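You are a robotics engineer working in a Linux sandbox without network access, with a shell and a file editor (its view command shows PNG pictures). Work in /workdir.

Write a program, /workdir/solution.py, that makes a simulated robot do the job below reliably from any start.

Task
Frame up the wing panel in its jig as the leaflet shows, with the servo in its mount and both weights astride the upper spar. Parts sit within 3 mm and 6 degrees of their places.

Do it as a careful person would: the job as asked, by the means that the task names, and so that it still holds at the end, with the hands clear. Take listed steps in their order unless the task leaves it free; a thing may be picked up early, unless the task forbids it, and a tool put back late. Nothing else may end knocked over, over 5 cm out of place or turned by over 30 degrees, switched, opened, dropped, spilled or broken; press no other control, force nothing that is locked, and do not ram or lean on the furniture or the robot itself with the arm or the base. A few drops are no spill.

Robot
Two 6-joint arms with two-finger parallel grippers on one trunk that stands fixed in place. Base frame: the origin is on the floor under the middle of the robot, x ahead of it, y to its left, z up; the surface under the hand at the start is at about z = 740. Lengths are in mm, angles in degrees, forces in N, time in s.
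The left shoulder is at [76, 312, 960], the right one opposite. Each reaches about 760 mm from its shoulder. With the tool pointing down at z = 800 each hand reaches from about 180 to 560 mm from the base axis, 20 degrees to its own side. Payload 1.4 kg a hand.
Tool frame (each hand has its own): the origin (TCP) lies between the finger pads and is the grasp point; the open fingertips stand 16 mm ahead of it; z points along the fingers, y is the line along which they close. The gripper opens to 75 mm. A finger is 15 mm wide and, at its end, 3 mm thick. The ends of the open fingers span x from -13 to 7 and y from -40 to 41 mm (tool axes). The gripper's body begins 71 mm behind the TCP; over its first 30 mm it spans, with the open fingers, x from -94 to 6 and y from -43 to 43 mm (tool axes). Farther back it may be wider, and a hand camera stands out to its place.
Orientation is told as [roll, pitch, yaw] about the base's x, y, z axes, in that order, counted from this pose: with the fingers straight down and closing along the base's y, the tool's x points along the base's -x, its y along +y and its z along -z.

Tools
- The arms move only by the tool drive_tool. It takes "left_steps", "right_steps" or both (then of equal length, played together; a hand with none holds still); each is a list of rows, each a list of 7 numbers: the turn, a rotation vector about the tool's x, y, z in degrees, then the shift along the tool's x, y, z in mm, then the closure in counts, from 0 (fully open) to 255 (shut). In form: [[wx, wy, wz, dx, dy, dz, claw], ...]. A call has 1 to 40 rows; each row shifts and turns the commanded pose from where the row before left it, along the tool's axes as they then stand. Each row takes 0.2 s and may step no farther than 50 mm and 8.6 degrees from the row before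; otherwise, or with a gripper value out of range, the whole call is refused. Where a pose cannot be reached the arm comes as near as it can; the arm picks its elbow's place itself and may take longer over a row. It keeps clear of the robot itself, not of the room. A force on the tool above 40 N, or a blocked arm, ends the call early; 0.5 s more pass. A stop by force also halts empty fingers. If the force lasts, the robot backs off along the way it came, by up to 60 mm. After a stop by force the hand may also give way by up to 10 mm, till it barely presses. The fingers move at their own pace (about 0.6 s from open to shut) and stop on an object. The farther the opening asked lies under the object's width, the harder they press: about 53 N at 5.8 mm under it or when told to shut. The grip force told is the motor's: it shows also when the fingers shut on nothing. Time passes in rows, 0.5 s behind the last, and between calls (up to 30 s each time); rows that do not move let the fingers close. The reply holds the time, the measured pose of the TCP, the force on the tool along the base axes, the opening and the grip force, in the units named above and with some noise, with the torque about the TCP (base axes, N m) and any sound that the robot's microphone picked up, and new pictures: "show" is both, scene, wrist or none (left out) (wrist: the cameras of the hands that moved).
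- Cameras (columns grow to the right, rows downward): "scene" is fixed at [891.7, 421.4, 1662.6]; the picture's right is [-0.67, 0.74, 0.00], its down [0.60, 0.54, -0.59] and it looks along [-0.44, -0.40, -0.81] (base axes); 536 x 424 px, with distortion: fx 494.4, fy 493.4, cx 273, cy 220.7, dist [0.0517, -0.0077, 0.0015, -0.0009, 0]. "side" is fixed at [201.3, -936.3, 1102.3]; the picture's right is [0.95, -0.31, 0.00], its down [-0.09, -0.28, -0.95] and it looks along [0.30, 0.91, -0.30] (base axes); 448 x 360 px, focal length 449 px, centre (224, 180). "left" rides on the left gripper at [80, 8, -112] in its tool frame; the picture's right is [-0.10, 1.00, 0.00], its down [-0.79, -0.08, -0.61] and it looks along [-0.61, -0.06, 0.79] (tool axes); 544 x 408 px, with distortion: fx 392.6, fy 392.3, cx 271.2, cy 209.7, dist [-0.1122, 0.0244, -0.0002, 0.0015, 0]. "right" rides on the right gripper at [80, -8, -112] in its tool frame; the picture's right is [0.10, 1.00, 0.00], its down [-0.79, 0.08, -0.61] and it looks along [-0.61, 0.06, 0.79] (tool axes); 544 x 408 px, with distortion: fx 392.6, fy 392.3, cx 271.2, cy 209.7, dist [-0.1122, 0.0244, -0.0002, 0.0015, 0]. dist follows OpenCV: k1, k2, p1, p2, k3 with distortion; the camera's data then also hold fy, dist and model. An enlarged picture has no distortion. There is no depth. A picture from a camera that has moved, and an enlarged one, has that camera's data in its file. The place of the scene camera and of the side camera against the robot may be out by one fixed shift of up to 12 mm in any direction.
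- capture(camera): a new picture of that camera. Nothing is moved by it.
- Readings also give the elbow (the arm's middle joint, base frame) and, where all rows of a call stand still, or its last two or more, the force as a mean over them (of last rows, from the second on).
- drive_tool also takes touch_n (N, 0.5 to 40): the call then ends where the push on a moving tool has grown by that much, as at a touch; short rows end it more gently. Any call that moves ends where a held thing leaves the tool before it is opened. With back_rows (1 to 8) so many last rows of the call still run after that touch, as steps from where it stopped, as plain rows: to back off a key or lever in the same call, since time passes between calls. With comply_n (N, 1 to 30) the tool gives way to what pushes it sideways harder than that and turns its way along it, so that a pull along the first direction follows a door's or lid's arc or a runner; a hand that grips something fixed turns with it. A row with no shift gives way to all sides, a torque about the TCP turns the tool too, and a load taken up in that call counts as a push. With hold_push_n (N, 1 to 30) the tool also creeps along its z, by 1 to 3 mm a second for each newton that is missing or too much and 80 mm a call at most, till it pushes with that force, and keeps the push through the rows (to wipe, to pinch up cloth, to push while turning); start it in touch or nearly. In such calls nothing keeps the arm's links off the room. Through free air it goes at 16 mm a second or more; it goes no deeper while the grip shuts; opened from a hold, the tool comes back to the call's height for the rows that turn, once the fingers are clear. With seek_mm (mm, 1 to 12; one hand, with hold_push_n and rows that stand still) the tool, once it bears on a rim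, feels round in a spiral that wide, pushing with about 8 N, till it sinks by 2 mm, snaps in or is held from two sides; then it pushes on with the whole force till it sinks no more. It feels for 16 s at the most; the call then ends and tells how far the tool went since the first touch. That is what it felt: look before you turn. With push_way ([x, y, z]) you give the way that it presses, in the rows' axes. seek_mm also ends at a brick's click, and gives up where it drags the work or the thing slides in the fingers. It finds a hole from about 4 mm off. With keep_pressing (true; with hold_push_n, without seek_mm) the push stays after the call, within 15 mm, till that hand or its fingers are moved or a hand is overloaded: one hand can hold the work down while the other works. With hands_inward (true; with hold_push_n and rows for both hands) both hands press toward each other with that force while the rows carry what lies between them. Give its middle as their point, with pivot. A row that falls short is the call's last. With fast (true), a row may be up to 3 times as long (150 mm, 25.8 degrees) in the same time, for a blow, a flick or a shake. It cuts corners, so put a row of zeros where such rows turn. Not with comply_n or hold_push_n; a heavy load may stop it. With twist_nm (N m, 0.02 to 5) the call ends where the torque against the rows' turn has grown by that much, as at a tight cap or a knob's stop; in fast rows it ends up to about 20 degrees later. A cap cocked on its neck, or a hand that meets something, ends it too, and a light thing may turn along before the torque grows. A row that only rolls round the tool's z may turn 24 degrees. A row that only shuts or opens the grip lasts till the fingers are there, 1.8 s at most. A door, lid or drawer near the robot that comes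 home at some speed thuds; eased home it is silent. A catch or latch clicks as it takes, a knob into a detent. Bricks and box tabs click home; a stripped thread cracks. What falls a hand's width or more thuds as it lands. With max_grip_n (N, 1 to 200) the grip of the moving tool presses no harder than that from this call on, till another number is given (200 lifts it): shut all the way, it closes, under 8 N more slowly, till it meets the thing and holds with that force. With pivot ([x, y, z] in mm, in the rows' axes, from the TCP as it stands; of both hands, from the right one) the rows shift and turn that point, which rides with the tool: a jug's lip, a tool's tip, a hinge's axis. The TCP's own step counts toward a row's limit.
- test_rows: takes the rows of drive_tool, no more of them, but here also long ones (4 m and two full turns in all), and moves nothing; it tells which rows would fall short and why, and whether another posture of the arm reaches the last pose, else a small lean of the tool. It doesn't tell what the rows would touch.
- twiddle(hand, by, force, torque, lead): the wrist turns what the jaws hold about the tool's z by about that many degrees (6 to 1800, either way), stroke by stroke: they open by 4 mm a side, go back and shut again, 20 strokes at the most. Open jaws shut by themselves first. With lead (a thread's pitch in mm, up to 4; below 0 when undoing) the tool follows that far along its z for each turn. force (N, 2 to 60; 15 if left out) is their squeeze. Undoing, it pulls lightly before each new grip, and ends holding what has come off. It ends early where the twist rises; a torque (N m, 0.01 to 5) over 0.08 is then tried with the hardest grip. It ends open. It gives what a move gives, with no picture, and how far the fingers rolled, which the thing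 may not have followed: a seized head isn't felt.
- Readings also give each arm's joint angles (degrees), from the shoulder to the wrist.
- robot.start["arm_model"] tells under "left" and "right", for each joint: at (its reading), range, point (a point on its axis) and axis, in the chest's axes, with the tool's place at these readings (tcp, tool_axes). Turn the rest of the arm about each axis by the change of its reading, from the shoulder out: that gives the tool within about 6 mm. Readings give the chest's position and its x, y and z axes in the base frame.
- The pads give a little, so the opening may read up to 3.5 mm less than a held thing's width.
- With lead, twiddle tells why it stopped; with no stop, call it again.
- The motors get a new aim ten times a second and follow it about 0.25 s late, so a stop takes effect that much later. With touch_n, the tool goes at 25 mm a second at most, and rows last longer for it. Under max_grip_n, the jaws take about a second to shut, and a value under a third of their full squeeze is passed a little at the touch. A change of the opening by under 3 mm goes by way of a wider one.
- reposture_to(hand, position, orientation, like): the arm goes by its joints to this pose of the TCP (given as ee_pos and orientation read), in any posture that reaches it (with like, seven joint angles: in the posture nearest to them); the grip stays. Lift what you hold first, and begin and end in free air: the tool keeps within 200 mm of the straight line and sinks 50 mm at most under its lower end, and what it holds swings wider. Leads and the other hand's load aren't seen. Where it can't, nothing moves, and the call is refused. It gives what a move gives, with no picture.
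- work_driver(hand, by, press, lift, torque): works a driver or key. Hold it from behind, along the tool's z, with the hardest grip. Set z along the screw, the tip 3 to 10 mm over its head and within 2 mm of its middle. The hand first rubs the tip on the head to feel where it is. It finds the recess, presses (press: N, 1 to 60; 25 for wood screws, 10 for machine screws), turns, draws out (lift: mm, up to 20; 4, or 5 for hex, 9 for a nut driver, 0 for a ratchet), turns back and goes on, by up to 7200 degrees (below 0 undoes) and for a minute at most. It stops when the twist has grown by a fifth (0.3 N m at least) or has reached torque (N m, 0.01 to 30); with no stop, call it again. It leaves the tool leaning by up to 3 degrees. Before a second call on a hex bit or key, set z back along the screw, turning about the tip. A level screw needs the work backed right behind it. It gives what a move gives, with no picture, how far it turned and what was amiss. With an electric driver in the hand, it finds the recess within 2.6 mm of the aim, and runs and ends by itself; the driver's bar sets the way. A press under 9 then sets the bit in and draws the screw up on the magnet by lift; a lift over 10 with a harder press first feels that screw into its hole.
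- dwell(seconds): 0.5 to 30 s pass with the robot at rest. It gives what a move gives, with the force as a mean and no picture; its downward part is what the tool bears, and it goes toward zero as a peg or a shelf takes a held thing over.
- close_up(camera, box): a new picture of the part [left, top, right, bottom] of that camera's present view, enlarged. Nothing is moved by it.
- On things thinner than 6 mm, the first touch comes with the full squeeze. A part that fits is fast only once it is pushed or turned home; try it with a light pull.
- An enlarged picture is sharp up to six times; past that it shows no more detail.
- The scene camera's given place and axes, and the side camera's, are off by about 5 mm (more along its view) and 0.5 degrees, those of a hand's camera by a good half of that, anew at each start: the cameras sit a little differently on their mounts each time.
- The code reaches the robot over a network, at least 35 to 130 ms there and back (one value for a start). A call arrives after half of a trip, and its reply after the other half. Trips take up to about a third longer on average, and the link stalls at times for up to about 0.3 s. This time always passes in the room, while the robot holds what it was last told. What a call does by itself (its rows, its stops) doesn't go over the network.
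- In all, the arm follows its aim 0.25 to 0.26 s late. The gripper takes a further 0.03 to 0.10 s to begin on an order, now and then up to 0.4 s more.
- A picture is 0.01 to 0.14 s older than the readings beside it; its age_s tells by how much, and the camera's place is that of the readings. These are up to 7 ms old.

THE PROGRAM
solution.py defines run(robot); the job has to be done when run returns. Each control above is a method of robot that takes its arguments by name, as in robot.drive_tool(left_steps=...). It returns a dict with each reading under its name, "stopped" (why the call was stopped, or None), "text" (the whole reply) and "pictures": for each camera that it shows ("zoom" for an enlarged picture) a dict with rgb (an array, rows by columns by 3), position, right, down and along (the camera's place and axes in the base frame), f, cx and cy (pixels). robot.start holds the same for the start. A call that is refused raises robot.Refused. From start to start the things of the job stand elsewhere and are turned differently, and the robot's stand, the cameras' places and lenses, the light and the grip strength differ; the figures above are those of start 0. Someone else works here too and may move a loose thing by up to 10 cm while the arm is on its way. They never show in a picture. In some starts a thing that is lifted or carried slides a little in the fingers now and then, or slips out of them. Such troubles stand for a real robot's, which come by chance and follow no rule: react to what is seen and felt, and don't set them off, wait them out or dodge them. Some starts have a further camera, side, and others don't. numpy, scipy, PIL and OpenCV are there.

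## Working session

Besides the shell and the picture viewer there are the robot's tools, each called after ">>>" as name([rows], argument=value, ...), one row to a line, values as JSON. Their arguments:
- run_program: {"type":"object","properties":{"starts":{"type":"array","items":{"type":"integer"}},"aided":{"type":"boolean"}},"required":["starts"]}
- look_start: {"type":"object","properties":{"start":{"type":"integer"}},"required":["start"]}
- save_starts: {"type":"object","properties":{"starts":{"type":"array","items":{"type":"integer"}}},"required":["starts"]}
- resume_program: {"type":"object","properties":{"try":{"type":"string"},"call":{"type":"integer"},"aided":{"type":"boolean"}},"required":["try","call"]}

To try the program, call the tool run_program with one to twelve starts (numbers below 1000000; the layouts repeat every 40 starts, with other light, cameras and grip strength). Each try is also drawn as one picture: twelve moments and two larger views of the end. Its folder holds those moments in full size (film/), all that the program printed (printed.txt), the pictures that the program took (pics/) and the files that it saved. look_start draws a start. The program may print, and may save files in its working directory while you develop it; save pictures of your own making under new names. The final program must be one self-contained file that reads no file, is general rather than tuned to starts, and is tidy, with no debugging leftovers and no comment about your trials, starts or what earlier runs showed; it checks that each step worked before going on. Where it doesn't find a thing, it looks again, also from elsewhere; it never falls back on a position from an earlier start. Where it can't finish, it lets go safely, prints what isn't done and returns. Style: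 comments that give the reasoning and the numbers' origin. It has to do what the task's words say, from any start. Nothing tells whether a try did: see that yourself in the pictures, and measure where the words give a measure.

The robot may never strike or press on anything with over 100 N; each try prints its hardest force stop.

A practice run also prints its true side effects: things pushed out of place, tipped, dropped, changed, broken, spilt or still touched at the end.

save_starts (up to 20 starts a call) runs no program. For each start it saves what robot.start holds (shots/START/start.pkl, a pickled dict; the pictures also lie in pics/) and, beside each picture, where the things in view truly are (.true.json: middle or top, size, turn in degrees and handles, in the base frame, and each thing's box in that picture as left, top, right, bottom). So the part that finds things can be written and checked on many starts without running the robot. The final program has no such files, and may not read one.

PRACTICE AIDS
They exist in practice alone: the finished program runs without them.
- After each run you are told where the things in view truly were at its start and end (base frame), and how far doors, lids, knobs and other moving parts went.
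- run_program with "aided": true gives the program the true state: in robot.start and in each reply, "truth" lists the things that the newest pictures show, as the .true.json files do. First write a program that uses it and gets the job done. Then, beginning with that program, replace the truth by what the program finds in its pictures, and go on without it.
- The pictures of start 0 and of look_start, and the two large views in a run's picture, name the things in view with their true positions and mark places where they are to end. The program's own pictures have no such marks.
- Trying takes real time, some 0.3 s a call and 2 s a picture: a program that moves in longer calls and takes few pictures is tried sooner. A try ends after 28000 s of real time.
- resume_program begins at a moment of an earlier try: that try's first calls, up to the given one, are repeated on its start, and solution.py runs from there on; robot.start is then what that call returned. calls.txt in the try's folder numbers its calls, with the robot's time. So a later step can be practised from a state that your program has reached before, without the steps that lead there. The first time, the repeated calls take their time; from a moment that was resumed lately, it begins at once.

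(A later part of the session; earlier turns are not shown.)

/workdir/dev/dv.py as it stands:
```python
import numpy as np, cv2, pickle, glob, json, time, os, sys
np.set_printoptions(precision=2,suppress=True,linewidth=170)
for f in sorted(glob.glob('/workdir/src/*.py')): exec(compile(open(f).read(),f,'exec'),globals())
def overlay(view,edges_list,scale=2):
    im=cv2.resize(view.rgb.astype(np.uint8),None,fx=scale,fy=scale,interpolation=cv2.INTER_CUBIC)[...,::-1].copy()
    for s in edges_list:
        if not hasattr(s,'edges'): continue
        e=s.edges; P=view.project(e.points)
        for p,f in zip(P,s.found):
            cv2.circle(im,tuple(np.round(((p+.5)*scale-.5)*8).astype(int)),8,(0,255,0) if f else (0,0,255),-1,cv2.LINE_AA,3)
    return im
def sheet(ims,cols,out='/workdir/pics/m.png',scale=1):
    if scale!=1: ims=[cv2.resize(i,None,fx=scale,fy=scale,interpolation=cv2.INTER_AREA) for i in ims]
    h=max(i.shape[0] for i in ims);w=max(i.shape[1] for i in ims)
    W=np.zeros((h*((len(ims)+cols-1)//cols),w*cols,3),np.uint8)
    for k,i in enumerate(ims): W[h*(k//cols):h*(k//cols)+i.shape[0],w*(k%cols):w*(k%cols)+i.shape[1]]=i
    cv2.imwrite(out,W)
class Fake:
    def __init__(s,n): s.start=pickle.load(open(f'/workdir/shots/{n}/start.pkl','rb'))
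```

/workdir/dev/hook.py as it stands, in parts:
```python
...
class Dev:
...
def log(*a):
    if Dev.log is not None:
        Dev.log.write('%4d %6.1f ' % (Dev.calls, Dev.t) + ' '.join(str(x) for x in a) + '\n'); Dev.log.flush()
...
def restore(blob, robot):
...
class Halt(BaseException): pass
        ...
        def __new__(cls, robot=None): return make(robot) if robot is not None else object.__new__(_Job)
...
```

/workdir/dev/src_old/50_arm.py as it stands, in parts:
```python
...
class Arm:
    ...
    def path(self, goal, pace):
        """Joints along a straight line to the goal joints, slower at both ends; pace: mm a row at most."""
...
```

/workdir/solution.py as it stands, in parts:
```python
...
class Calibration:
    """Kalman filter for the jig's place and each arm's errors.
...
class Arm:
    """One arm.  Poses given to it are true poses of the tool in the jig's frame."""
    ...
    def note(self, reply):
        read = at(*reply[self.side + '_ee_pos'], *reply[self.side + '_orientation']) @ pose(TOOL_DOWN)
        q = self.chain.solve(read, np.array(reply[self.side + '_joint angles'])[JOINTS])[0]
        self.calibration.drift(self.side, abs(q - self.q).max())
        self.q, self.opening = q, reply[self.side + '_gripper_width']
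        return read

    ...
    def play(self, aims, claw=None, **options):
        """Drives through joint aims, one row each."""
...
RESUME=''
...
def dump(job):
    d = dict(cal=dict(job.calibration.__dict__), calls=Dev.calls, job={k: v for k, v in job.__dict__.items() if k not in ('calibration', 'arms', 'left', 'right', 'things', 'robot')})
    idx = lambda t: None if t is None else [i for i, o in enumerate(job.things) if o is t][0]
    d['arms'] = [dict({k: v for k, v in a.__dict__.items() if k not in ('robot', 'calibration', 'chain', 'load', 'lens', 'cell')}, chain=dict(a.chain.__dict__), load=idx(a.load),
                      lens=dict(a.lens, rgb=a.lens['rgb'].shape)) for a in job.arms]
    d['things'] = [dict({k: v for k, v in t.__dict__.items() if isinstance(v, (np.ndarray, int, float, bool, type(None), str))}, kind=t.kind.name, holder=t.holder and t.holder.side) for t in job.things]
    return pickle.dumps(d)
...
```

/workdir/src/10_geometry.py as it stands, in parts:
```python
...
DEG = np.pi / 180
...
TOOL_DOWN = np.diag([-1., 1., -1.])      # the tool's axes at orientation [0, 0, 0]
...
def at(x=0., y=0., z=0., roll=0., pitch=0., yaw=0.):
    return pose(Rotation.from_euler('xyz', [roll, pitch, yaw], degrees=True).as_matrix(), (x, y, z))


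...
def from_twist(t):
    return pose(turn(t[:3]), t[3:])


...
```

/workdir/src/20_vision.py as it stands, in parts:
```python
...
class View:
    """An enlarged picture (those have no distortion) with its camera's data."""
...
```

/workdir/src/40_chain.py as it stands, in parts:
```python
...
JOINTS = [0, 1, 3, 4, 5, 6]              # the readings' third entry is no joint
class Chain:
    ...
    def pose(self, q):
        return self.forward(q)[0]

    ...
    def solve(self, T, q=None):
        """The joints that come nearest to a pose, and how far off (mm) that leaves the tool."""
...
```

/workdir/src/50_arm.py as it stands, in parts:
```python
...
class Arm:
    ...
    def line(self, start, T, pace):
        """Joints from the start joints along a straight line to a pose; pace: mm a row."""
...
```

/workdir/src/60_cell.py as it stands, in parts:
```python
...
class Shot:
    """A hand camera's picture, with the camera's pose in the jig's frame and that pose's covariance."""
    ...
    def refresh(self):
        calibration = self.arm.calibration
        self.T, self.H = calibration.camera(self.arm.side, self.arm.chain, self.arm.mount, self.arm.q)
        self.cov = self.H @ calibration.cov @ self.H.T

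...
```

View /workdir/pics/m.png

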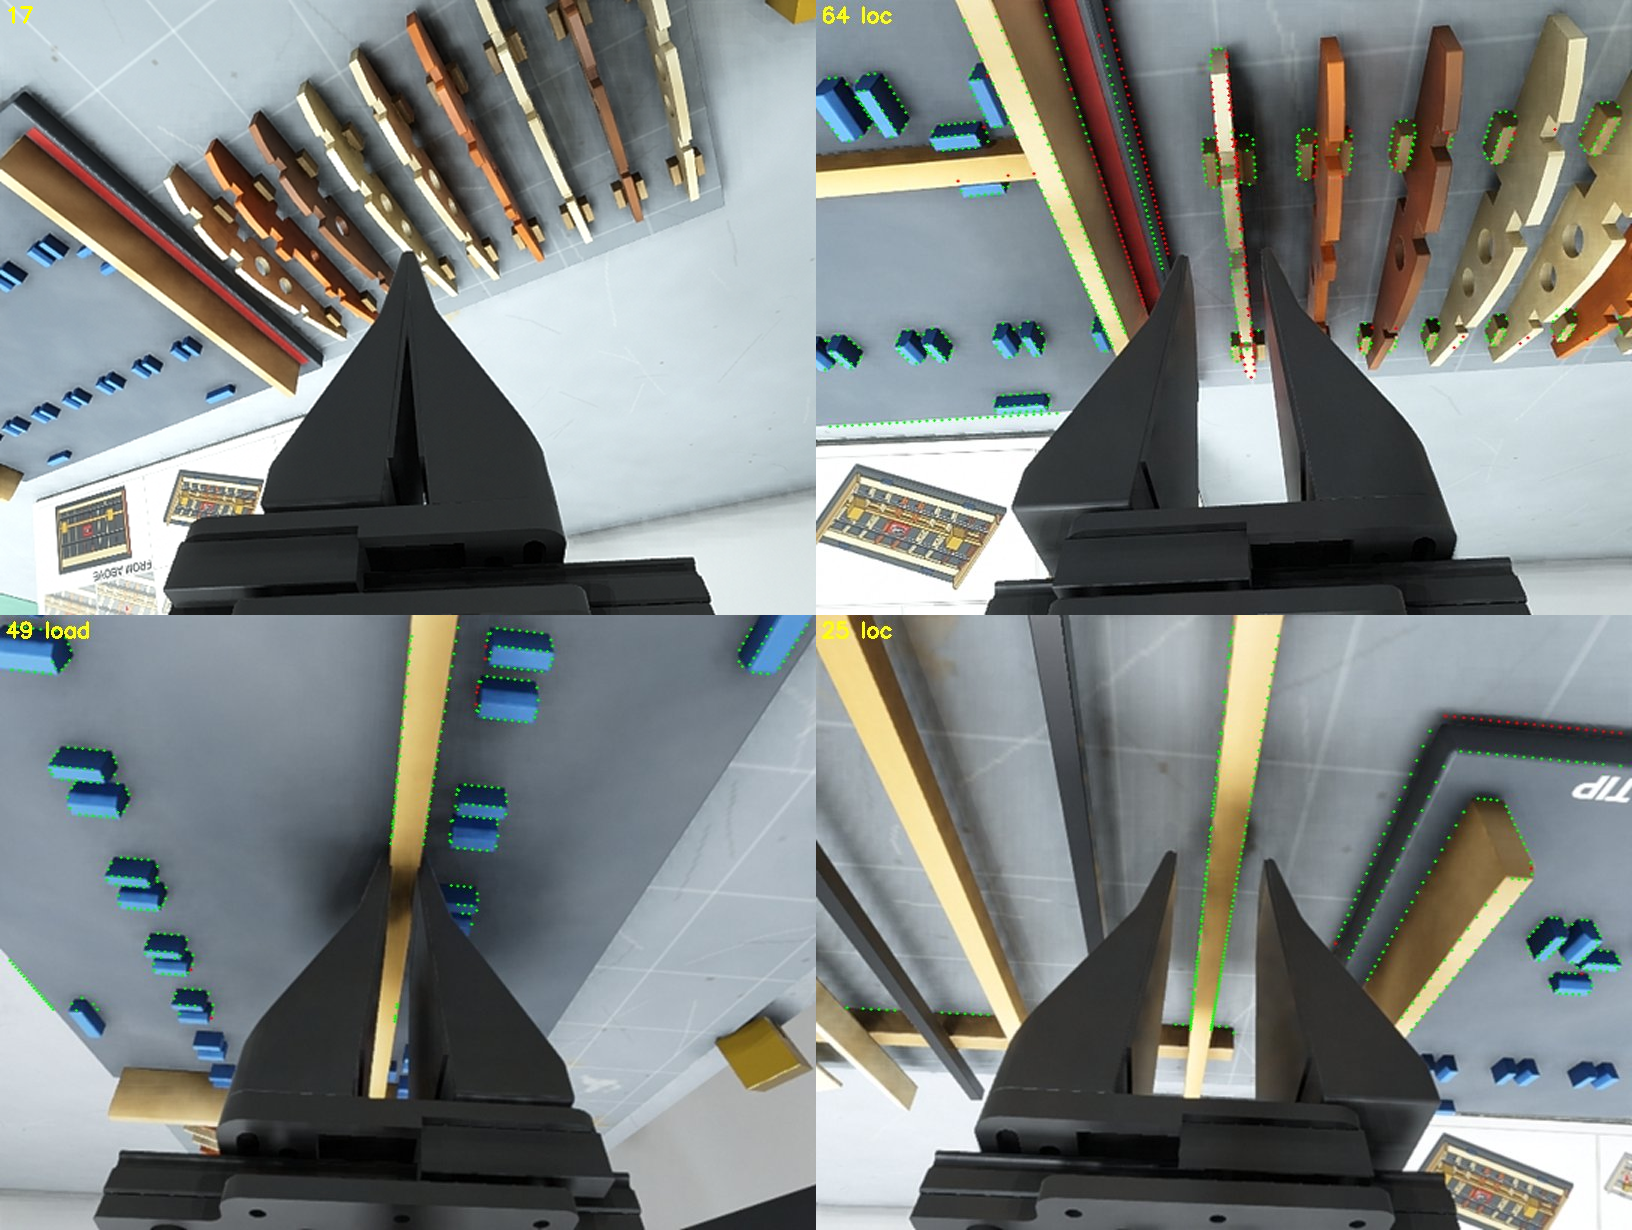

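```bash
cd /workdir; cat > dev/rl.py <<'EOF'
import sys; sys.path.insert(0,'/workdir/dev')
from dv import *
STOP_AT=99;RESUME=''
_p=print
exec(compile(open('/workdir/dev/hook.py').read(),'hook','exec'),globals())
print=_p
np.set_printoptions(precision=2,suppress=True,linewidth=190)
_F={}
def files(run):
    if run not in _F: _F[run]=pickle.load(open(glob.glob('/workdir/runs/'+run+'*')[0]+'/files.pkl','rb'))
    return _F[run]
def snap(run,c):
    d=pickle.loads(files(run)['%04d.snap'%c]); job=restore(d['job'],None); p=d['picture']; p['rgb']=cv2.imdecode(np.frombuffer(p['rgb'],np.uint8),1)
    shot=Shot.__new__(Shot); shot.arm=getattr(job,d['side']); shot.view=View(p); shot.refresh(); Dev.before=shot.T; Dev.truth=d['truth']; Dev.true_jig=files(run)['true_jig']; Dev.tracks=[]
    return job,shot
def moves(run,side,state='step00.state'):
    """(call, rows of joint aims, q before, q after)"""
    F=files(run); k=sorted(k for k in F if k.endswith('.state'))[0]; job=restore(F[k],None); arm=getattr(job,side); first=Dev.calls; T=arm.aim; q=arm.q; a=arm.aimed; out=[]
    for c,name,k,r in F['replies']:
        if c>first and name=='drive_tool' and side+'_steps' in k:
            aims=[a]
            for row in k[side+'_steps']:
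                T=T@from_twist(np.r_[np.array(row[:3])*DEG,row[3:6]]); a=arm.chain.solve(T,a)[0]; aims.append(a)
            read=at(*r[side+'_ee_pos'],*r[side+'_orientation'])@pose(TOOL_DOWN); q1=arm.chain.solve(read,np.array(r[side+'_joint angles'])[JOINTS])[0]
            out.append((c,np.array(aims),q,q1)); q=q1
    return out
EOF
python3 - <<'EOF'
exec(open('/workdir/dev/rl.py').read())
M=moves('014','right')
for c,a,q0,q1 in M:
    if 22<c<60 and len(a)<5: print(c,len(a)-1,' | '.join('%5.2f>%5.2f:%5.2f'%((a[0]-q0)[j],(a[-1]-q0)[j],(q1-q0)[j]) for j in range(6)))
EOF
cat dev/exp_dither.py dev/exp_ramp.py dev/hyst.py
```

```text
23 2  0.28>-0.43:-0.34 |  0.63>-0.45:-0.30 |  0.32>-0.79:-0.25 | -0.69> 0.31: 0.24 |  0.13>-1.53:-1.28 |  0.28> 0.27: 0.06
26 2  0.16>-0.62:-0.43 |  0.80>-0.37:-0.11 | -0.25>-1.30:-1.07 | -0.12> 0.95: 1.17 |  0.37>-1.49:-1.30 | -0.21> 0.40: 0.35
28 2 -0.19>-0.39:-0.33 | -0.27>-0.30:-0.25 | -0.24> 0.75: 0.57 | -0.22>-1.24:-0.62 | -0.18> 0.81: 0.59 |  0.05>-0.77:-0.42
29 3 -0.06>-0.06:-0.04 | -0.05>-0.05:-0.31 |  0.18> 0.18: 0.44 | -0.61>-0.61:-0.53 |  0.22> 0.22: 0.17 | -0.36>-0.36:-0.13
33 2  0.07> 0.07:-0.22 |  0.44>-0.56:-0.19 |  0.21> 0.08: 0.15 | -0.43> 0.96: 0.97 | -0.18>-0.84:-0.81 | -0.33> 0.77: 0.67
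34 2  0.29> 0.61: 0.08 | -0.37>-0.36:-0.05 | -0.07>-0.07:-0.09 | -0.01>-1.41:-1.02 | -0.03> 1.22: 0.83 |  0.10>-0.66:-0.55
35 2  0.52> 0.43: 0.27 | -0.31>-0.31:-0.20 |  0.02> 0.02: 0.34 | -0.40> 0.66: 0.33 |  0.39>-0.78:-0.34 | -0.11> 0.68: 0.46
36 2  0.16> 0.16: 0.09 | -0.11>-0.11: 0.04 | -0.31>-0.31:-0.30 |  0.34>-0.84:-0.48 | -0.44> 0.97: 0.74 |  0.22> 0.22: 0.13
37 2  0.07> 0.07:-0.01 | -0.15>-0.15:-0.15 | -0.01> 0.38: 1.26 | -0.36> 0.73:-0.00 |  0.23> 0.46: 0.32 |  0.10>-0.35:-0.25
41 3  0.08> 0.08: 0.01 | -0.35> 0.60:-0.01 | -0.21> 1.04: 1.22 | -0.32>-0.39:-0.24 | -0.34> 0.66: 0.65 |  0.02> 0.71: 0.44
43 2  0.08> 0.08: 0.06 |  0.61> 0.55: 0.22 | -0.19>-0.19: 0.24 | -0.15>-0.62:-0.73 |  0.00>-1.11:-1.02 |  0.26>-0.56:-0.53
44 2  0.02> 0.02:-0.10 |  0.33> 0.33:-0.01 | -0.43>-0.42:-0.16 |  0.11>-0.20:-0.14 | -0.08> 1.27: 1.00 | -0.03> 0.90: 0.62
45 2  0.12> 0.12: 0.05 |  0.34> 0.34:-0.01 | -0.26>-0.26:-0.03 | -0.06> 0.97: 0.67 |  0.28>-0.79:-0.46 |  0.28>-0.61:-0.36
46 2  0.06> 0.06:-0.22 |  0.36> 0.36:-0.00 | -0.23>-0.23: 0.02 |  0.30>-0.71:-0.47 | -0.32> 0.70: 0.37 | -0.25> 0.50: 0.35
47 2  0.29> 0.29: 0.09 |  0.36> 0.36: 0.15 | -0.25>-0.25:-0.24 | -0.24> 0.59: 0.34 |  0.32>-1.04:-0.96 |  0.15>-0.84:-0.71
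50 3  0.19> 0.31: 0.08 |  0.55>-0.79:-0.07 | -0.23>-1.04:-1.18 |  0.28> 1.36: 1.49 |  0.41> 0.40: 0.21 |  0.26> 0.26:-0.08
52 2  0.23> 0.23:-0.00 | -0.72>-0.54:-0.30 |  0.14> 0.14: 0.17 | -0.13> 0.48: 0.16 |  0.19>-0.76:-0.47 |  0.34> 0.34: 0.20
53 2  0.24> 0.24: 0.03 | -0.24>-0.24:-0.07 | -0.03>-0.03: 0.18 |  0.32>-0.50:-0.29 | -0.30> 0.63: 0.31 |  0.14>-0.46:-0.33
54 2  0.21> 0.21: 0.12 | -0.17>-0.17:-0.33 | -0.21>-0.21: 0.42 | -0.21> 0.50:-0.14 |  0.31> 0.31: 0.17 | -0.13> 0.67: 0.51
55 2  0.09> 0.09:-0.02 |  0.16> 0.92: 0.21 | -0.62>-0.62:-0.17 |  0.64>-0.77:-0.64 |  0.15> 0.66: 0.29 |  0.16>-0.62:-0.49
56 2  0.11> 0.11:-0.02 |  0.71> 0.61: 0.30 | -0.45>-0.45:-0.39 | -0.14> 1.09: 1.12 |  0.38>-0.45:-0.30 | -0.14> 0.69: 0.45
58 3  0.12> 0.12:-0.08 |  1.37> 0.71: 0.15 | -0.22>-0.22:-0.08 | -0.03>-0.03: 0.03 | -0.10>-0.10:-0.06 |  0.07> 0.07:-0.09
import pickle
def tool_pose(r,h): return pose(at(0,0,0,*r[h+'_orientation'])[:3,:3]@TOOL_DOWN,r[h+'_ee_pos'])
def run(robot):
    np.set_printoptions(precision=2,suppress=True,linewidth=170)
    h='right'; ch=Chain(robot.start['arm_model'][h],np.array([0,0,960.])); st=dict(T=tool_pose(robot.start,h))
    def play(qs,claw=255):
        rows=[]
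        for q in qs:
            T=ch.pose(q); t=to_twist(inv(st['T'])@T); st['T']=T; rows.append([*map(float,t[:3]/DEG),*map(float,t[3:]),claw])
        for i in range(0,len(rows),40): r=robot.drive_tool(right_steps=rows[i:i+40])
        return r
    def line(a,b,step=3):
        n=int(np.ceil(abs(b-a).max()/step))+1
        return [a+(b-a)*(k+1)/n for k in range(n)]
    q=ch.solve(st['T'])[0]; rng=np.random.default_rng(0)
    band=np.array([.25,.75,.5,.4,.5,.4])
    for target in ([440,-160,840,0,-8,0],[500,-60,840,0,-20,0]):
        qt=ch.solve(at(*target)@pose(TOOL_DOWN))[0]; print('q',qt)
        play(line(q,qt)); q=qt
        for name,amp,n,hold,sg in (('none',0,1,1,1),('a2 n12',2,12,1,1),('a2 n24',2,24,1,1),('a3 n24',3,24,1,1),('a2 n10 h2',2,10,2,1),('a1.6 n16 h2',1.6,16,2,1),('a2 n24 alt',2,24,1,np.array([1,1,1,-1,1,1])),('a2 n24 alt2',2,24,1,np.array([1,1,-1,1,1,1]))):
            E=[];P=[]
            for k in range(6):
                off=qt+rng.choice([-1,1],6)*1.5
                play([off]*2+[(off+qt)/2,qt])
                qs=[qt+sg*band*amp*(1-i/n*.8)*(-1)**i for i in range(n) for _ in range(hold)]+[qt]
                r=play(qs); T=tool_pose(r,h); E.append(ch.solve(T,qt)[0]-qt); P.append(T[:3,3]-ch.pose(qt)[:3,3])
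            print(name,'mean',np.mean(E,0),'sd',np.std(E,0),'pos',np.mean(P,0),np.std(P,0))
    # step responses
    for j in range(6):
        out=[]
        for s in (1,-1,1,-1):
            qs=[q+np.eye(6)[j]*s*.15*(i+1) for i in range(20)]; q=qs[-1]; r=play(qs); out.append((ch.solve(tool_pose(r,h),q)[0]-q)[j])
        print('ramp',j,np.array(out))
import pickle
def tool_pose(r,h): return pose(at(0,0,0,*r[h+'_orientation'])[:3,:3]@TOOL_DOWN,r[h+'_ee_pos'])
def run(robot):
    np.set_printoptions(precision=2,suppress=True,linewidth=170)
    h='right'; ch=Chain(robot.start['arm_model'][h],np.array([0,0,960.])); st=dict(T=tool_pose(robot.start,h))
    def play(qs,claw=255):
        rows=[]
        for q in qs:
            T=ch.pose(q); t=to_twist(inv(st['T'])@T); st['T']=T; rows.append([*map(float,t[:3]/DEG),*map(float,t[3:]),claw])
        for i in range(0,len(rows),40): r=robot.drive_tool(right_steps=rows[i:i+40])
        return r
    def line(a,b,step=3):
        n=int(np.ceil(abs(b-a).max()/step))+1
        return [a+(b-a)*(k+1)/n for k in range(n)]
    q=ch.solve(st['T'])[0]; rng=np.random.default_rng(0)
    qt=ch.solve(at(440,-160,850,0,-8,0)@pose(TOOL_DOWN))[0]
    play(line(q,qt)); D=[]
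    A=np.array([.6,1.3,1.1,1.,1.,1.])
    def rec(r,q): D.append((r['t'],q-qt,ch.solve(tool_pose(r,h),qt)[0]-qt,r['right_ft_force']))
    tri=np.r_[np.linspace(0,1,21),np.linspace(1,-1,41),np.linspace(-1,1,41),np.linspace(1,-1,41)]
    for s in tri:
        q=qt+A*s; rec(play([q]),q)
    for s in list(np.linspace(-1,1,9))+list(np.linspace(1,-1,9))+list(np.linspace(-1,1,9)):
        q=qt+A*s*2; rec(play([q]),q)
    for k in range(12): rec(robot.dwell(seconds=5),q)
    for k in range(25):
        n=14; qs=[qt+np.array([.25,.75,-.5,.4,.5,.4])*2*(1-i/n*.8)*(-1)**i for i in range(n)]+[qt]
        if k==0: play([qt]*2)
        rec(play(qs),qt)
    pickle.dump(D,open('log.pkl','wb'))
import sys; sys.path.insert(0,'/workdir/dev')
from dv import *
from fitarm import KK,IDX
src=open('dev/fitjig.py').read(); exec(src[src.index('names='):src.index('V=[];')])
names.update(ch=7.55,ci=2.4,co=7.4,cw=1.2,cd=2.6,sh=5.5,si=4.4,so=9.4,sw=1.25,sd=2.5,l0=-87.8,l1=-93.8,t0=101.9,t1=107.8,fh=26,fi=156.8,fo=164.7,fw=2.1,fd=7)
S=jig(names); k=KK['right']
L=pickle.load(open('runs/006_start2/log.pkl','rb'))
Mt=at(80,-8,-112); Mt[:3,:3]=Rotation.from_matrix(np.array([[.0995,.995,0],[-.788,.079,-.611],[-.608,.061,.792]]).T).as_matrix()
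M=Mt@from_twist(np.array([.33*DEG,-.1*DEG,-.11*DEG,1,-2.7,-.4]))
Jg=at(453.4,-161,760); mode=None; ref=None
def ik(T,q): return least_squares(lambda q:to_twist(inv(k.fk(q)[0])@T)*[300,300,300,1,1,1],q).x
for kind,a,r in L:
    if kind=='mark': mode=a; print(a)
    if kind=='go':
        last=r; cmd=at(*a[1],*a[2])@pose(TOOL_DOWN); w=r['right_gripper_width']
        if mode=='creep': print(r['t'],np.array(r['right_ee_pos'])-a[1],np.array(r['right_orientation'])-a[2])
    if kind=='zoom' and mode!='fingers':
        v=View(r['pictures']['zoom']); q=np.array(last['right_joint angles'])[IDX]; qr=ik(v.told@inv(Mt),q); qc=ik(cmd,q)
        tool=k.fk(qr+[.07,-.38,-.4,1.22,.38,-2.32]+np.array([0,.02,.4,.45,.98,0])*k.tau(qr))[0]; C=inv(tool@M)
        Fi=[(moved(F,np.eye(4)),inv(M))] if w>70 else [(prism([(-3,17),(3,17),(50,-70),(-50,-70)],0,-3,8,'finger'),inv(M))]
        s=track(v,S,C@Jg,carried(inv(C@Jg),spread(.7,2)),Fi,C[:3,:3]@UP)
        s=track(v,S,s.T,carried(inv(s.T),spread(.7,2)),Fi,C[:3,:3]@UP)
        true=Jg@inv(s.T)@inv(M); qt=ik(true,q); d=qt-qr
        if ref is None: ref=d; p0=true[:3,3]; c0=cmd[:3,3]
        print('cmd',cmd[:3,3]-c0,'true',true[:3,3]-p0,'rd-cmd',qr-qc,'tr-rd',d-ref,'%.2f'%s.share, last.get('right_mean force') if mode=='press' else '', '%.1f'%(true[2,3]-760) if mode=='press' else '')
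```

```bash
cd /workdir; ls runs; for d in runs/00[7-9]* runs/01[01]*; do echo == $d; head -c 3500 $d/printed.txt | cut -c1-190; done
```

```text
002_start1
003_start2
004_start2
005_start2
006_start2
007_start2
008_start2
009_start2
010_start0
011_start0
012_start2
012_start4
013_start13
013_start2
013_start6
014_start0
== runs/007_start2
q [19.26 36.73 87.31 48.4  92.63 19.09]
none mean [ 0.01  0.39 -0.19  0.1   0.02  0.02] sd [0.14 0.39 0.34 0.4  0.2  0.18] pos [-0.18 -0.07 -1.85] [1.32 1.49 3.33]
a2 n12 mean [-0.13 -0.02  0.18 -0.13 -0.14 -0.03] sd [0.05 0.13 0.1  0.14 0.09 0.08] pos [-0.22 -0.65 -0.57] [0.72 0.28 1.11]
a2 n24 mean [-0.14 -0.28  0.54 -0.22 -0.05 -0.12] sd [0.07 0.14 0.22 0.13 0.12 0.08] pos [-1.22 -1.42 -0.28] [0.74 0.55 0.5 ]
Traceback (most recent call last):
  File "solution.py", line 255, in run
    r=play(qs); T=tool_pose(r,h); E.append(ch.solve(T,qt)[0]-qt); P.append(T[:3,3]-ch.pose(qt)[:3,3])
  File "solution.py", line 239, in play
    for i in range(0,len(rows),40): r=robot.drive_tool(right_steps=rows[i:i+40])
                                      ~~~~~~~~~~~~~~~~^^^^^^^^^^^^^^^^^^^^^^^^^^
Refused: row 2 steps farther than a row can; nothing moved
== runs/008_start2
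== runs/009_start2
right 0.80 504 miss [ 0.27  0.98 -2.14] [-3.35 -2.36 -8.83] jig [ 453.84 -159.38  759.65]
right 0.94 526 miss [ 0.16 -0.08 -0.2 ] [-0.5   0.66  2.73] jig [ 454.15 -160.92  761.21]
right 0.95 248 miss [ 0.34 -0.27 -0.18] [-0.51 -0.72 -0.29] jig [ 454.39 -160.84  760.75]
right 0.95 440 miss [ 0.17  0.19 -0.18] [ 1.58 -0.65 -0.14] jig [ 453.09 -160.38  761.41]
MISS left 33.24538191638788 [-60. 130. 170.]
left lost 0.11627906976744186 55
left 0.85 424 miss [-2.47 -0.85 -0.18] [ 0.18 10.87 -3.72] jig [ 453.39 -160.86  761.25]
left lost 0.20632279534109818 124
== runs/010_start0
Traceback (most recent call last):
  File "solution.py", line 644, in run
    e=Rotation.from_matrix(T[:3,:3]).as_euler('xyz',degrees=True); a.go(*p[:3],*e); a.jig(); n+=1
                                                                   ~~~~^^^^^^^^^^^
  File "solution.py", line 615, in go
    return s.play(qs+[qq]*2)
           ~~~~~~^^^^^^^^^^^
  File "solution.py", line 602, in play
    for i in range(0,len(rows),40): r=s.r.drive_tool(**{s.side+'_steps':rows[i:i+40]},**kw)
                                      ~~~~~~~~~~~~~~^^^^^^^^^^^^^^^^^^^^^^^^^^^^^^^^^^^^^^^
Refused: row 30 steps farther than a row can; nothing moved
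== runs/011_start0
```

```bash
cd /workdir; python3 - <<'EOF'
import pickle,numpy as np,cv2
np.set_printoptions(precision=2,suppress=True,linewidth=170)
D=pickle.load(open('runs/008_start2/log.pkl','rb')); print(len(D))
A=np.array([d[1] for d in D]);Q=np.array([d[2] for d in D])
im=np.full((1200,1500,3),255,np.uint8)
for j in range(6):
    y0=100+200*j; cv2.line(im,(0,y0),(1500,y0),(200,200,200))
    for s in (-1,1): cv2.line(im,(0,y0+s*36),(1500,y0+s*36),(235,235,235))
    for X,c in ((A,(255,0,0)),(Q,(0,0,255))):
        P=np.c_[np.arange(len(D))*7+10,y0-X[:,j]*36].astype(np.int32); cv2.polylines(im,[P],False,c,1,cv2.LINE_AA)
        for p in P: cv2.circle(im,tuple(map(int,p)),2,c,-1)
cv2.imwrite('pics/m.png',im)
print(Q[-25:].std(0),Q[-25:].mean(0)); print(Q[-38:-24])
EOF
```

```text
208
[0.12 0.24 0.33 0.19 0.13 0.19] [-0.13 -0.35  0.62 -0.26 -0.06 -0.18]
[[ 1.07  2.19  2.29  1.83  1.61  2.08]
 [ 1.1   2.24  2.2   1.86  1.6   2.01]
 [ 1.14  2.28  2.15  1.9   1.7   2.05]
 [ 1.14  2.27  2.2   1.87  1.7   2.05]
 [ 1.16  2.27  2.23  1.84  1.7   2.07]
 [ 1.16  2.28  2.24  1.82  1.7   2.07]
 [ 1.16  2.27  2.28  1.79  1.7   2.08]
 [ 1.16  2.27  2.28  1.79  1.7   2.08]
 [ 1.16  2.32  2.22  1.89  1.66  2.07]
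 [ 1.16  2.33  2.23  1.87  1.66  2.07]
 [ 1.16  2.34  2.24  1.85  1.66  2.07]
 [ 1.16  2.32  2.27  1.84  1.66  2.08]
 [ 1.16  2.33  2.28  1.82  1.66  2.08]
 [-0.13  0.18 -0.09 -0.05 -0.21  0.07]]
```

View /workdir/pics/m.png

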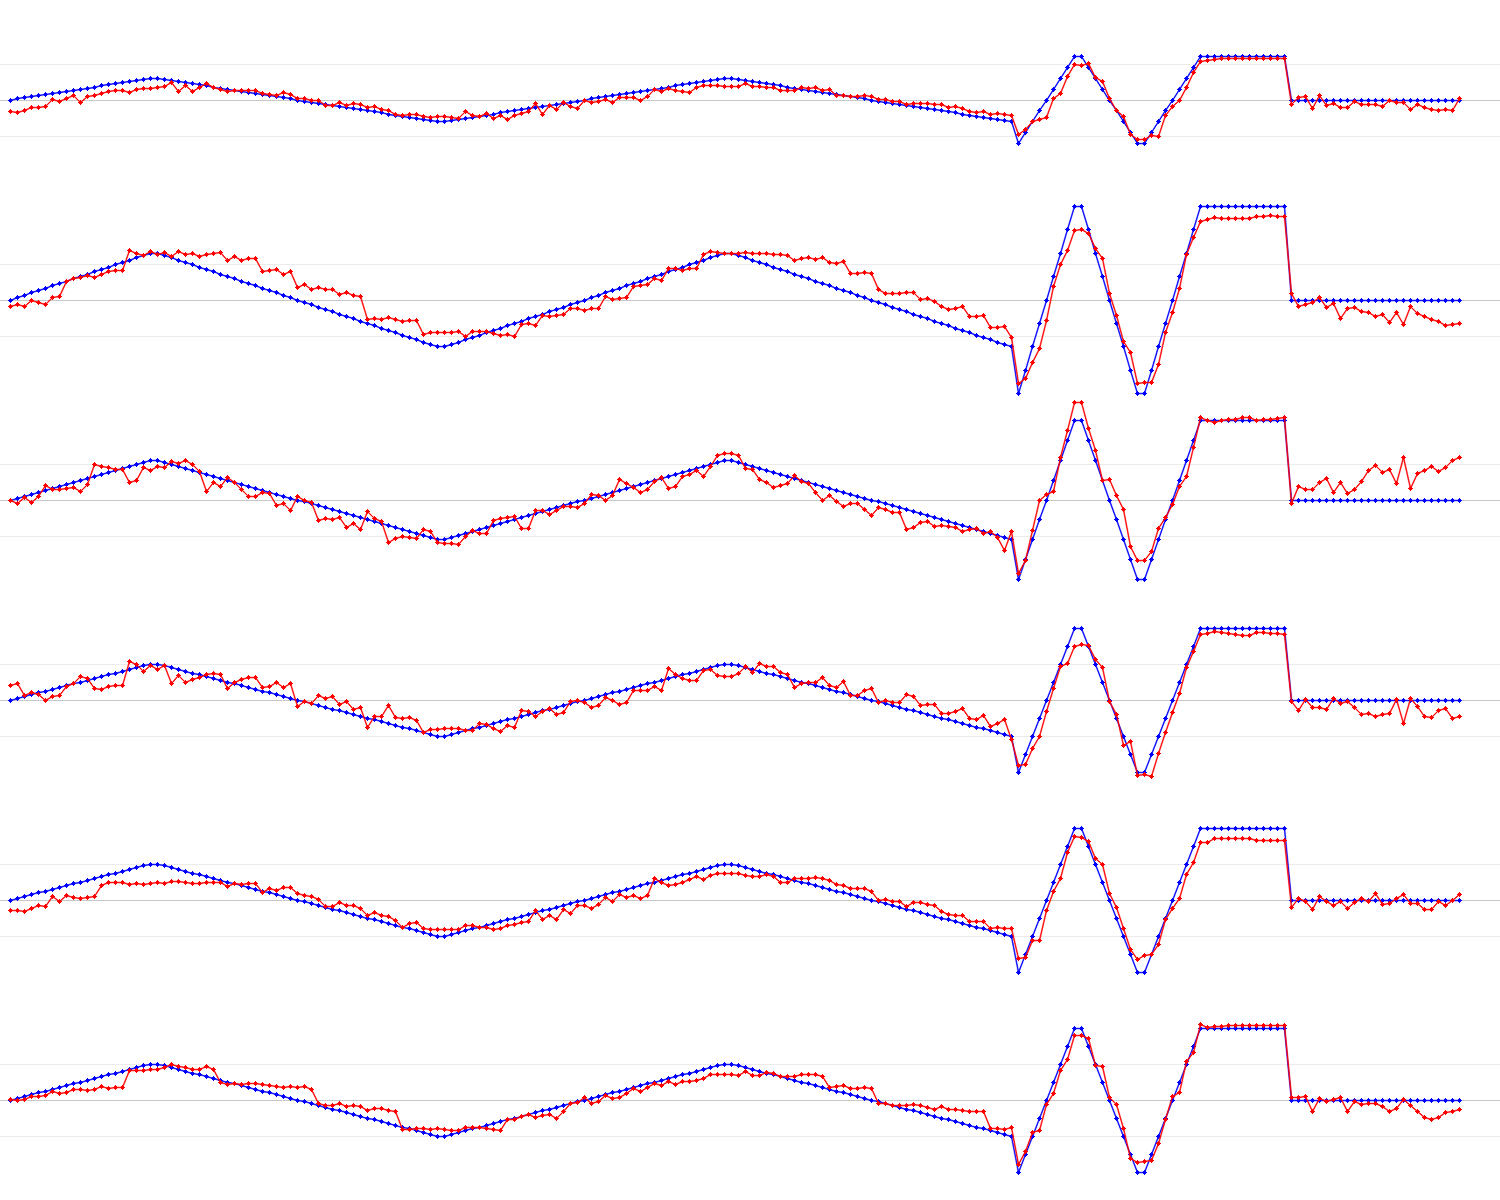

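```bash
cd /workdir; cat > dev/exp_jit.py <<'EOF'

import pickle
def run(robot):
    np.set_printoptions(precision=2,suppress=True,linewidth=170)
    cal=Calibration(); arm=Arm(robot,'right',cal); ch=arm.chain; D={}
    qt=ch.solve(at(440,-160,860,0,-15,0)@pose(TOOL_DOWN))[0]
    arm.play([arm.q+(qt-arm.q)*s for s in np.linspace(0,1,12)])
    def rec(tag,r):
        arm.note(r); D.setdefault(tag,[]).append(np.r_[r['t'],arm.q-qt,r['right_ee_pos'],r['right_orientation'],r['right_ft_force'],np.array(r['right_joint angles'])[JOINTS]])
    Z=[0,0,0,0,0,0,0]
    for k in range(15): rec('dwell',robot.dwell(seconds=.5))
    for k in range(25): rec('zero1',robot.drive_tool(right_steps=[Z]))
    for k in range(15): rec('zero5',robot.drive_tool(right_steps=[Z]*5))
    for k in range(25): rec('tiny1',robot.drive_tool(right_steps=[[0,0,0,0,0,.02*(-1)**k,0]]))
    for k in range(25): rec('small1',robot.drive_tool(right_steps=[[0,0,0,0,0,.3*(-1)**k,0]]))
    for k in range(15): rec('left',robot.drive_tool(left_steps=[[0,0,0,0,0,3*(-1)**k,0]]))
    for k in range(4):
        rec('after',robot.drive_tool(right_steps=[[0,0,0,0,0,2*(-1)**k,0]]*3))
        for i in range(4): rec('after',robot.dwell(seconds=.5))
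    for k in range(20):
        robot.drive_tool(right_steps=[[0,0,0,0,0,-3,0]]*6)
        rec('down2',robot.drive_tool(right_steps=[[0,0,0,0,0,2,0]]*9))
    for k in range(20):
        robot.drive_tool(right_steps=[[0,0,0,0,0,-3,0]]*6)
        rec('down6',robot.drive_tool(right_steps=[[0,0,0,0,0,6,0]]*3))
    for k in range(20):
        robot.drive_tool(right_steps=[[0,0,0,0,0,-3,0]]*6)
        rec('down.6',robot.drive_tool(right_steps=[[0,0,0,0,0,.6,0]]*30))
    pickle.dump(D,open('log.pkl','wb'))
    r=robot.test_rows(right_steps=[Z]); print(list(r))
EOF
cat src/*.py dev/exp_jit.py > solution.py
```

```text
(no output)
```

>>> run_program(starts=[2])

```text
start 2: the program ran to its end; ended at 448 s after 262 calls; force stops 0; side effects: none; picture: runs/015_start2/film.png
truly, at the start (base frame, mm): brown root rib middle [502.0, 97.0, 766.0], turned -90.0 degrees; brown root rib middle [502.0, 237.0, 766.0], turned -90.0 degrees; balsa rib middle [502.0, 265.0, 766.0], turned -90.0 degrees; balsa rib middle [502.0, 41.0, 766.0], turned -90.0 degrees; orange servo rib middle [502.0, 181.0, 766.0], turned -90.0 degrees; orange servo rib middle [502.0, 69.0, 766.0], turned -90.0 degrees; balsa rib middle [502.0, 153.0, 766.0], turned -90.0 degrees; balsa rib middle [502.0, 209.0, 766.0], turned -90.0 degrees; balsa rib middle [502.0, 125.0, 766.0], turned -90.0 degrees; spruce spar middle [432.0, -382.0, 768.0], turned 0.0 degrees; spruce spar middle [432.0, -456.0, 768.0], turned 0.0 degrees; carbon spar middle [432.0, -419.0, 767.0], turned 0.0 degrees; carbon spar middle [432.0, -493.0, 767.0], turned 0.0 degrees; leading edge strip middle [432.0, -530.0, 770.0], turned 0.0 degrees; trailing edge strip middle [432.0, -574.0, 768.0],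 turned 0.0 degrees; servo mount middle [288.0, -66.0, 757.0], turned 142.0 degrees
truly, at the end (base frame, mm): brown root rib middle [502.0, 97.0, 766.0], turned -90.0 degrees; brown root rib middle [502.0, 237.0, 766.0], turned -90.0 degrees; balsa rib middle [502.0, 265.0, 766.0], turned -90.0 degrees; balsa rib middle [502.0, 41.0, 766.0], turned -90.0 degrees; orange servo rib middle [502.0, 181.0, 766.0], turned -90.0 degrees; orange servo rib middle [502.0, 69.0, 766.0], turned -90.0 degrees; balsa rib middle [502.0, 153.0, 766.0], turned -90.0 degrees; balsa rib middle [502.0, 209.0, 766.0], turned -90.0 degrees; balsa rib middle [502.0, 125.0, 766.0], turned -90.0 degrees; spruce spar middle [432.0, -382.0, 768.0], turned 0.0 degrees; spruce spar middle [432.0, -456.0, 768.0], turned 0.0 degrees; carbon spar middle [432.0, -419.0, 767.0], turned 0.0 degrees; carbon spar middle [432.0, -493.0, 767.0], turned 0.0 degrees; leading edge strip middle [432.0, -530.0, 770.0], turned 0.0 degrees; trailing edge strip middle [432.0, -574.0, 768.0], turned 0.0 degrees; servo mount middle [288.0, -66.0, 757.0], turned 142.0 degrees
['stopped', 'text', 'every row is in reach', 'pictures']
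```

```bash
cd /workdir; python3 - <<'EOF'
import pickle,numpy as np
np.set_printoptions(precision=2,suppress=True,linewidth=170)
D=pickle.load(open('runs/015_start2/log.pkl','rb'))
for k,v in D.items():
    v=np.array(v); print(k,'dq sd',(np.diff(v[:,1:7],axis=0).std(0)/1.414),'pos',np.diff(v[:,7:13],axis=0).std(0)/1.414,'mean q',v[:,1:7].mean(0))
for k in ('zero1','tiny1','after','down2'):
    print(k); print(np.array(D[k])[:12,:13])
EOF
```

```text
dwell dq sd [0.   0.   0.01 0.01 0.   0.  ] pos [0.02 0.02 0.02 0.   0.   0.  ] mean q [-0.01 -0.64  0.07  0.36 -0.28 -0.12]
zero1 dq sd [0.   0.   0.01 0.   0.   0.01] pos [0.01 0.01 0.02 0.   0.   0.01] mean q [-0.02 -0.6   0.07  0.33 -0.27 -0.1 ]
zero5 dq sd [0.   0.02 0.02 0.03 0.01 0.  ] pos [0.04 0.02 0.07 0.   0.02 0.  ] mean q [-0.04 -0.48 -0.04  0.41 -0.29 -0.05]
tiny1 dq sd [0.01 0.01 0.01 0.01 0.01 0.01] pos [0.01 0.01 0.02 0.01 0.   0.  ] mean q [-0.02 -0.37 -0.11  0.41 -0.2  -0.02]
small1 dq sd [0.03 0.02 0.03 0.02 0.01 0.02] pos [0.11 0.21 0.08 0.   0.02 0.03] mean q [-0.04 -0.33  0.06  0.1  -0.26 -0.01]
left dq sd [0.   0.02 0.02 0.02 0.01 0.  ] pos [0.02 0.02 0.03 0.   0.02 0.  ] mean q [-0.06 -0.32  0.23 -0.08 -0.24  0.03]
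after dq sd [0.03 0.05 0.02 0.12 0.02 0.02] pos [0.41 0.13 0.28 0.03 0.08 0.02] mean q [-0.08  0.45  0.25 -0.75 -0.22  0.04]
down2 dq sd [0.07 0.06 0.08 0.08 0.03 0.04] pos [0.3  0.44 0.37 0.03 0.06 0.06] mean q [-0.04 -0.33 -0.04  0.11 -0.19  0.15]
down6 dq sd [0.05 0.12 0.17 0.11 0.03 0.04] pos [0.54 0.35 0.68 0.03 0.09 0.05] mean q [-0.02 -0.28 -0.06  0.09 -0.18  0.16]
down.6 dq sd [0.07 0.07 0.11 0.07 0.03 0.04] pos [0.44 0.47 0.42 0.04 0.08 0.05] mean q [-0.01 -0.38  0.01  0.14 -0.15  0.15]
zero1
[[  20.1    -0.01   -0.62    0.07    0.34   -0.28   -0.13  439.   -159.7   863.7     0.3   -15.1     0.1 ]
 [  20.8    -0.01   -0.62    0.07    0.34   -0.28   -0.13  439.   -159.7   863.7     0.3   -15.1     0.1 ]
 [  21.6    -0.01   -0.62    0.07    0.34   -0.28   -0.13  439.   -159.7   863.7     0.3   -15.1     0.1 ]
 [  22.4    -0.01   -0.62    0.07    0.34   -0.28   -0.13  439.   -159.7   863.7     0.3   -15.1     0.1 ]
 [  23.2    -0.01   -0.62    0.07    0.34   -0.28   -0.13  439.   -159.7   863.7     0.3   -15.1     0.1 ]
 [  24.     -0.01   -0.62    0.07    0.34   -0.28   -0.13  439.   -159.7   863.7     0.3   -15.1     0.1 ]
 [  24.8    -0.01   -0.62    0.07    0.34   -0.28   -0.13  439.   -159.7   863.7     0.3   -15.1     0.1 ]
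 [  25.6    -0.01   -0.62    0.07    0.34   -0.28   -0.13  439.   -159.7   863.7     0.3   -15.1     0.1 ]
 [  26.4    -0.01   -0.62    0.07    0.34   -0.28   -0.13  439.   -159.7   863.7     0.3   -15.1     0.1 ]
 [  27.2    -0.01   -0.61    0.09    0.32   -0.28   -0.13  439.   -159.7   863.6     0.3   -15.1     0.1 ]
 [  28.     -0.01   -0.61    0.09    0.32   -0.28   -0.13  439.   -159.7   863.6     0.3   -15.1     0.1 ]
 [  28.8    -0.01   -0.61    0.09    0.32   -0.28   -0.13  439.   -159.7   863.6     0.3   -15.1     0.1 ]]
tiny1
[[  63.9    -0.04   -0.42   -0.06    0.38   -0.29   -0.05  439.3  -159.7   863.      0.3   -15.      0.  ]
 [  64.7    -0.05   -0.4    -0.08    0.37   -0.29   -0.05  439.4  -159.7   862.9     0.3   -15.      0.  ]
 [  65.5    -0.05   -0.4    -0.08    0.37   -0.29   -0.05  439.4  -159.7   862.9     0.3   -15.      0.  ]
 [  66.2    -0.01   -0.37   -0.13    0.43   -0.19   -0.01  439.4  -159.7   862.9     0.2   -15.      0.  ]
 [  67.     -0.01   -0.37   -0.13    0.43   -0.19   -0.01  439.4  -159.7   862.9     0.2   -15.      0.  ]
 [  67.8    -0.01   -0.37   -0.13    0.43   -0.19   -0.01  439.4  -159.7   862.9     0.2   -15.      0.  ]
 [  68.6    -0.01   -0.37   -0.13    0.43   -0.19   -0.01  439.4  -159.7   862.9     0.2   -15.      0.  ]
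 [  69.4    -0.01   -0.37   -0.13    0.43   -0.19   -0.01  439.4  -159.7   862.9     0.2   -15.      0.  ]
 [  70.2    -0.01   -0.37   -0.13    0.43   -0.19   -0.01  439.4  -159.7   862.9     0.2   -15.      0.  ]
 [  71.     -0.01   -0.37   -0.13    0.43   -0.19   -0.01  439.4  -159.7   862.9     0.2   -15.      0.  ]
 [  71.8    -0.01   -0.37   -0.13    0.43   -0.19   -0.01  439.4  -159.7   862.9     0.2   -15.      0.  ]
 [  72.6    -0.01   -0.37   -0.13    0.43   -0.19   -0.01  439.4  -159.7   862.9     0.2   -15.      0.  ]]
after
[[ 115.9    -0.07    0.46    0.24   -0.8    -0.28    0.02  441.   -159.3   856.1     0.3   -15.     -0.1 ]
 [ 117.     -0.07    0.46    0.24   -0.8    -0.28    0.02  441.   -159.3   856.1     0.3   -15.     -0.1 ]
 [ 118.     -0.07    0.46    0.24   -0.8    -0.28    0.02  441.   -159.3   856.1     0.3   -15.     -0.1 ]
 [ 119.1    -0.08    0.45    0.26   -0.81   -0.28    0.01  441.   -159.4   856.1     0.3   -15.     -0.1 ]
 [ 120.2    -0.08    0.45    0.26   -0.81   -0.28    0.01  441.   -159.4   856.1     0.3   -15.     -0.1 ]
 [ 121.4    -0.06    0.34    0.28   -0.58   -0.21    0.04  440.2  -159.7   856.7     0.2   -14.9    -0.1 ]
 [ 122.5    -0.04    0.36    0.27   -0.59   -0.21    0.07  440.2  -159.5   856.6     0.2   -14.9    -0.1 ]
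 [ 123.6    -0.04    0.36    0.27   -0.59   -0.21    0.07  440.2  -159.5   856.6     0.2   -14.9    -0.1 ]
 [ 124.7    -0.04    0.35    0.25   -0.57   -0.21    0.07  440.2  -159.5   856.7     0.2   -14.9    -0.1 ]
 [ 125.7    -0.04    0.35    0.25   -0.57   -0.21    0.07  440.2  -159.5   856.7     0.2   -14.9    -0.1 ]
 [ 126.9    -0.17    0.6     0.23   -1.02   -0.24    0.01  442.   -159.8   855.3     0.3   -15.1    -0.2 ]
 [ 128.     -0.11    0.5     0.32   -1.1    -0.19    0.06  441.9  -159.5   855.6     0.3   -15.2    -0.2 ]]
down2
[[ 141.     -0.08   -0.41    0.08   -0.07   -0.22    0.18  440.5  -159.6   862.4     0.4   -15.3    -0.3 ]
 [ 145.2    -0.03   -0.35   -0.02    0.1    -0.15    0.24  440.2  -159.5   862.4     0.3   -15.2    -0.3 ]
 [ 149.4     0.01   -0.23   -0.02    0.07   -0.2     0.18  440.   -159.2   861.6     0.3   -15.1    -0.2 ]
 [ 153.6    -0.01   -0.3     0.1    -0.07   -0.17    0.16  440.1  -159.4   861.6     0.3   -15.2    -0.2 ]
 [ 157.7    -0.01   -0.32   -0.14    0.18   -0.17    0.16  440.4  -159.3   862.7     0.3   -15.2    -0.2 ]
 [ 161.9     0.06   -0.35   -0.04    0.11   -0.18    0.13  440.   -158.9   862.5     0.3   -15.2    -0.1 ]
 [ 166.1    -0.12   -0.28   -0.1     0.28   -0.26    0.07  439.9  -160.1   862.2     0.3   -15.     -0.2 ]
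 [ 170.3    -0.05   -0.38    0.02    0.18   -0.21    0.13  439.7  -159.7   862.4     0.3   -15.1    -0.2 ]
 [ 174.5    -0.05   -0.34   -0.11    0.18   -0.15    0.22  440.4  -159.6   862.7     0.3   -15.2    -0.3 ]
 [ 178.7     0.08   -0.38    0.02    0.08   -0.17    0.15  439.8  -158.8   862.4     0.3   -15.2    -0.1 ]
 [ 182.9    -0.12   -0.36    0.04    0.14   -0.21    0.16  439.9  -160.2   862.2     0.3   -15.1    -0.3 ]
 [ 187.1    -0.02   -0.32   -0.06    0.11   -0.17    0.15  440.3  -159.4   862.4     0.3   -15.2    -0.2 ]]
```

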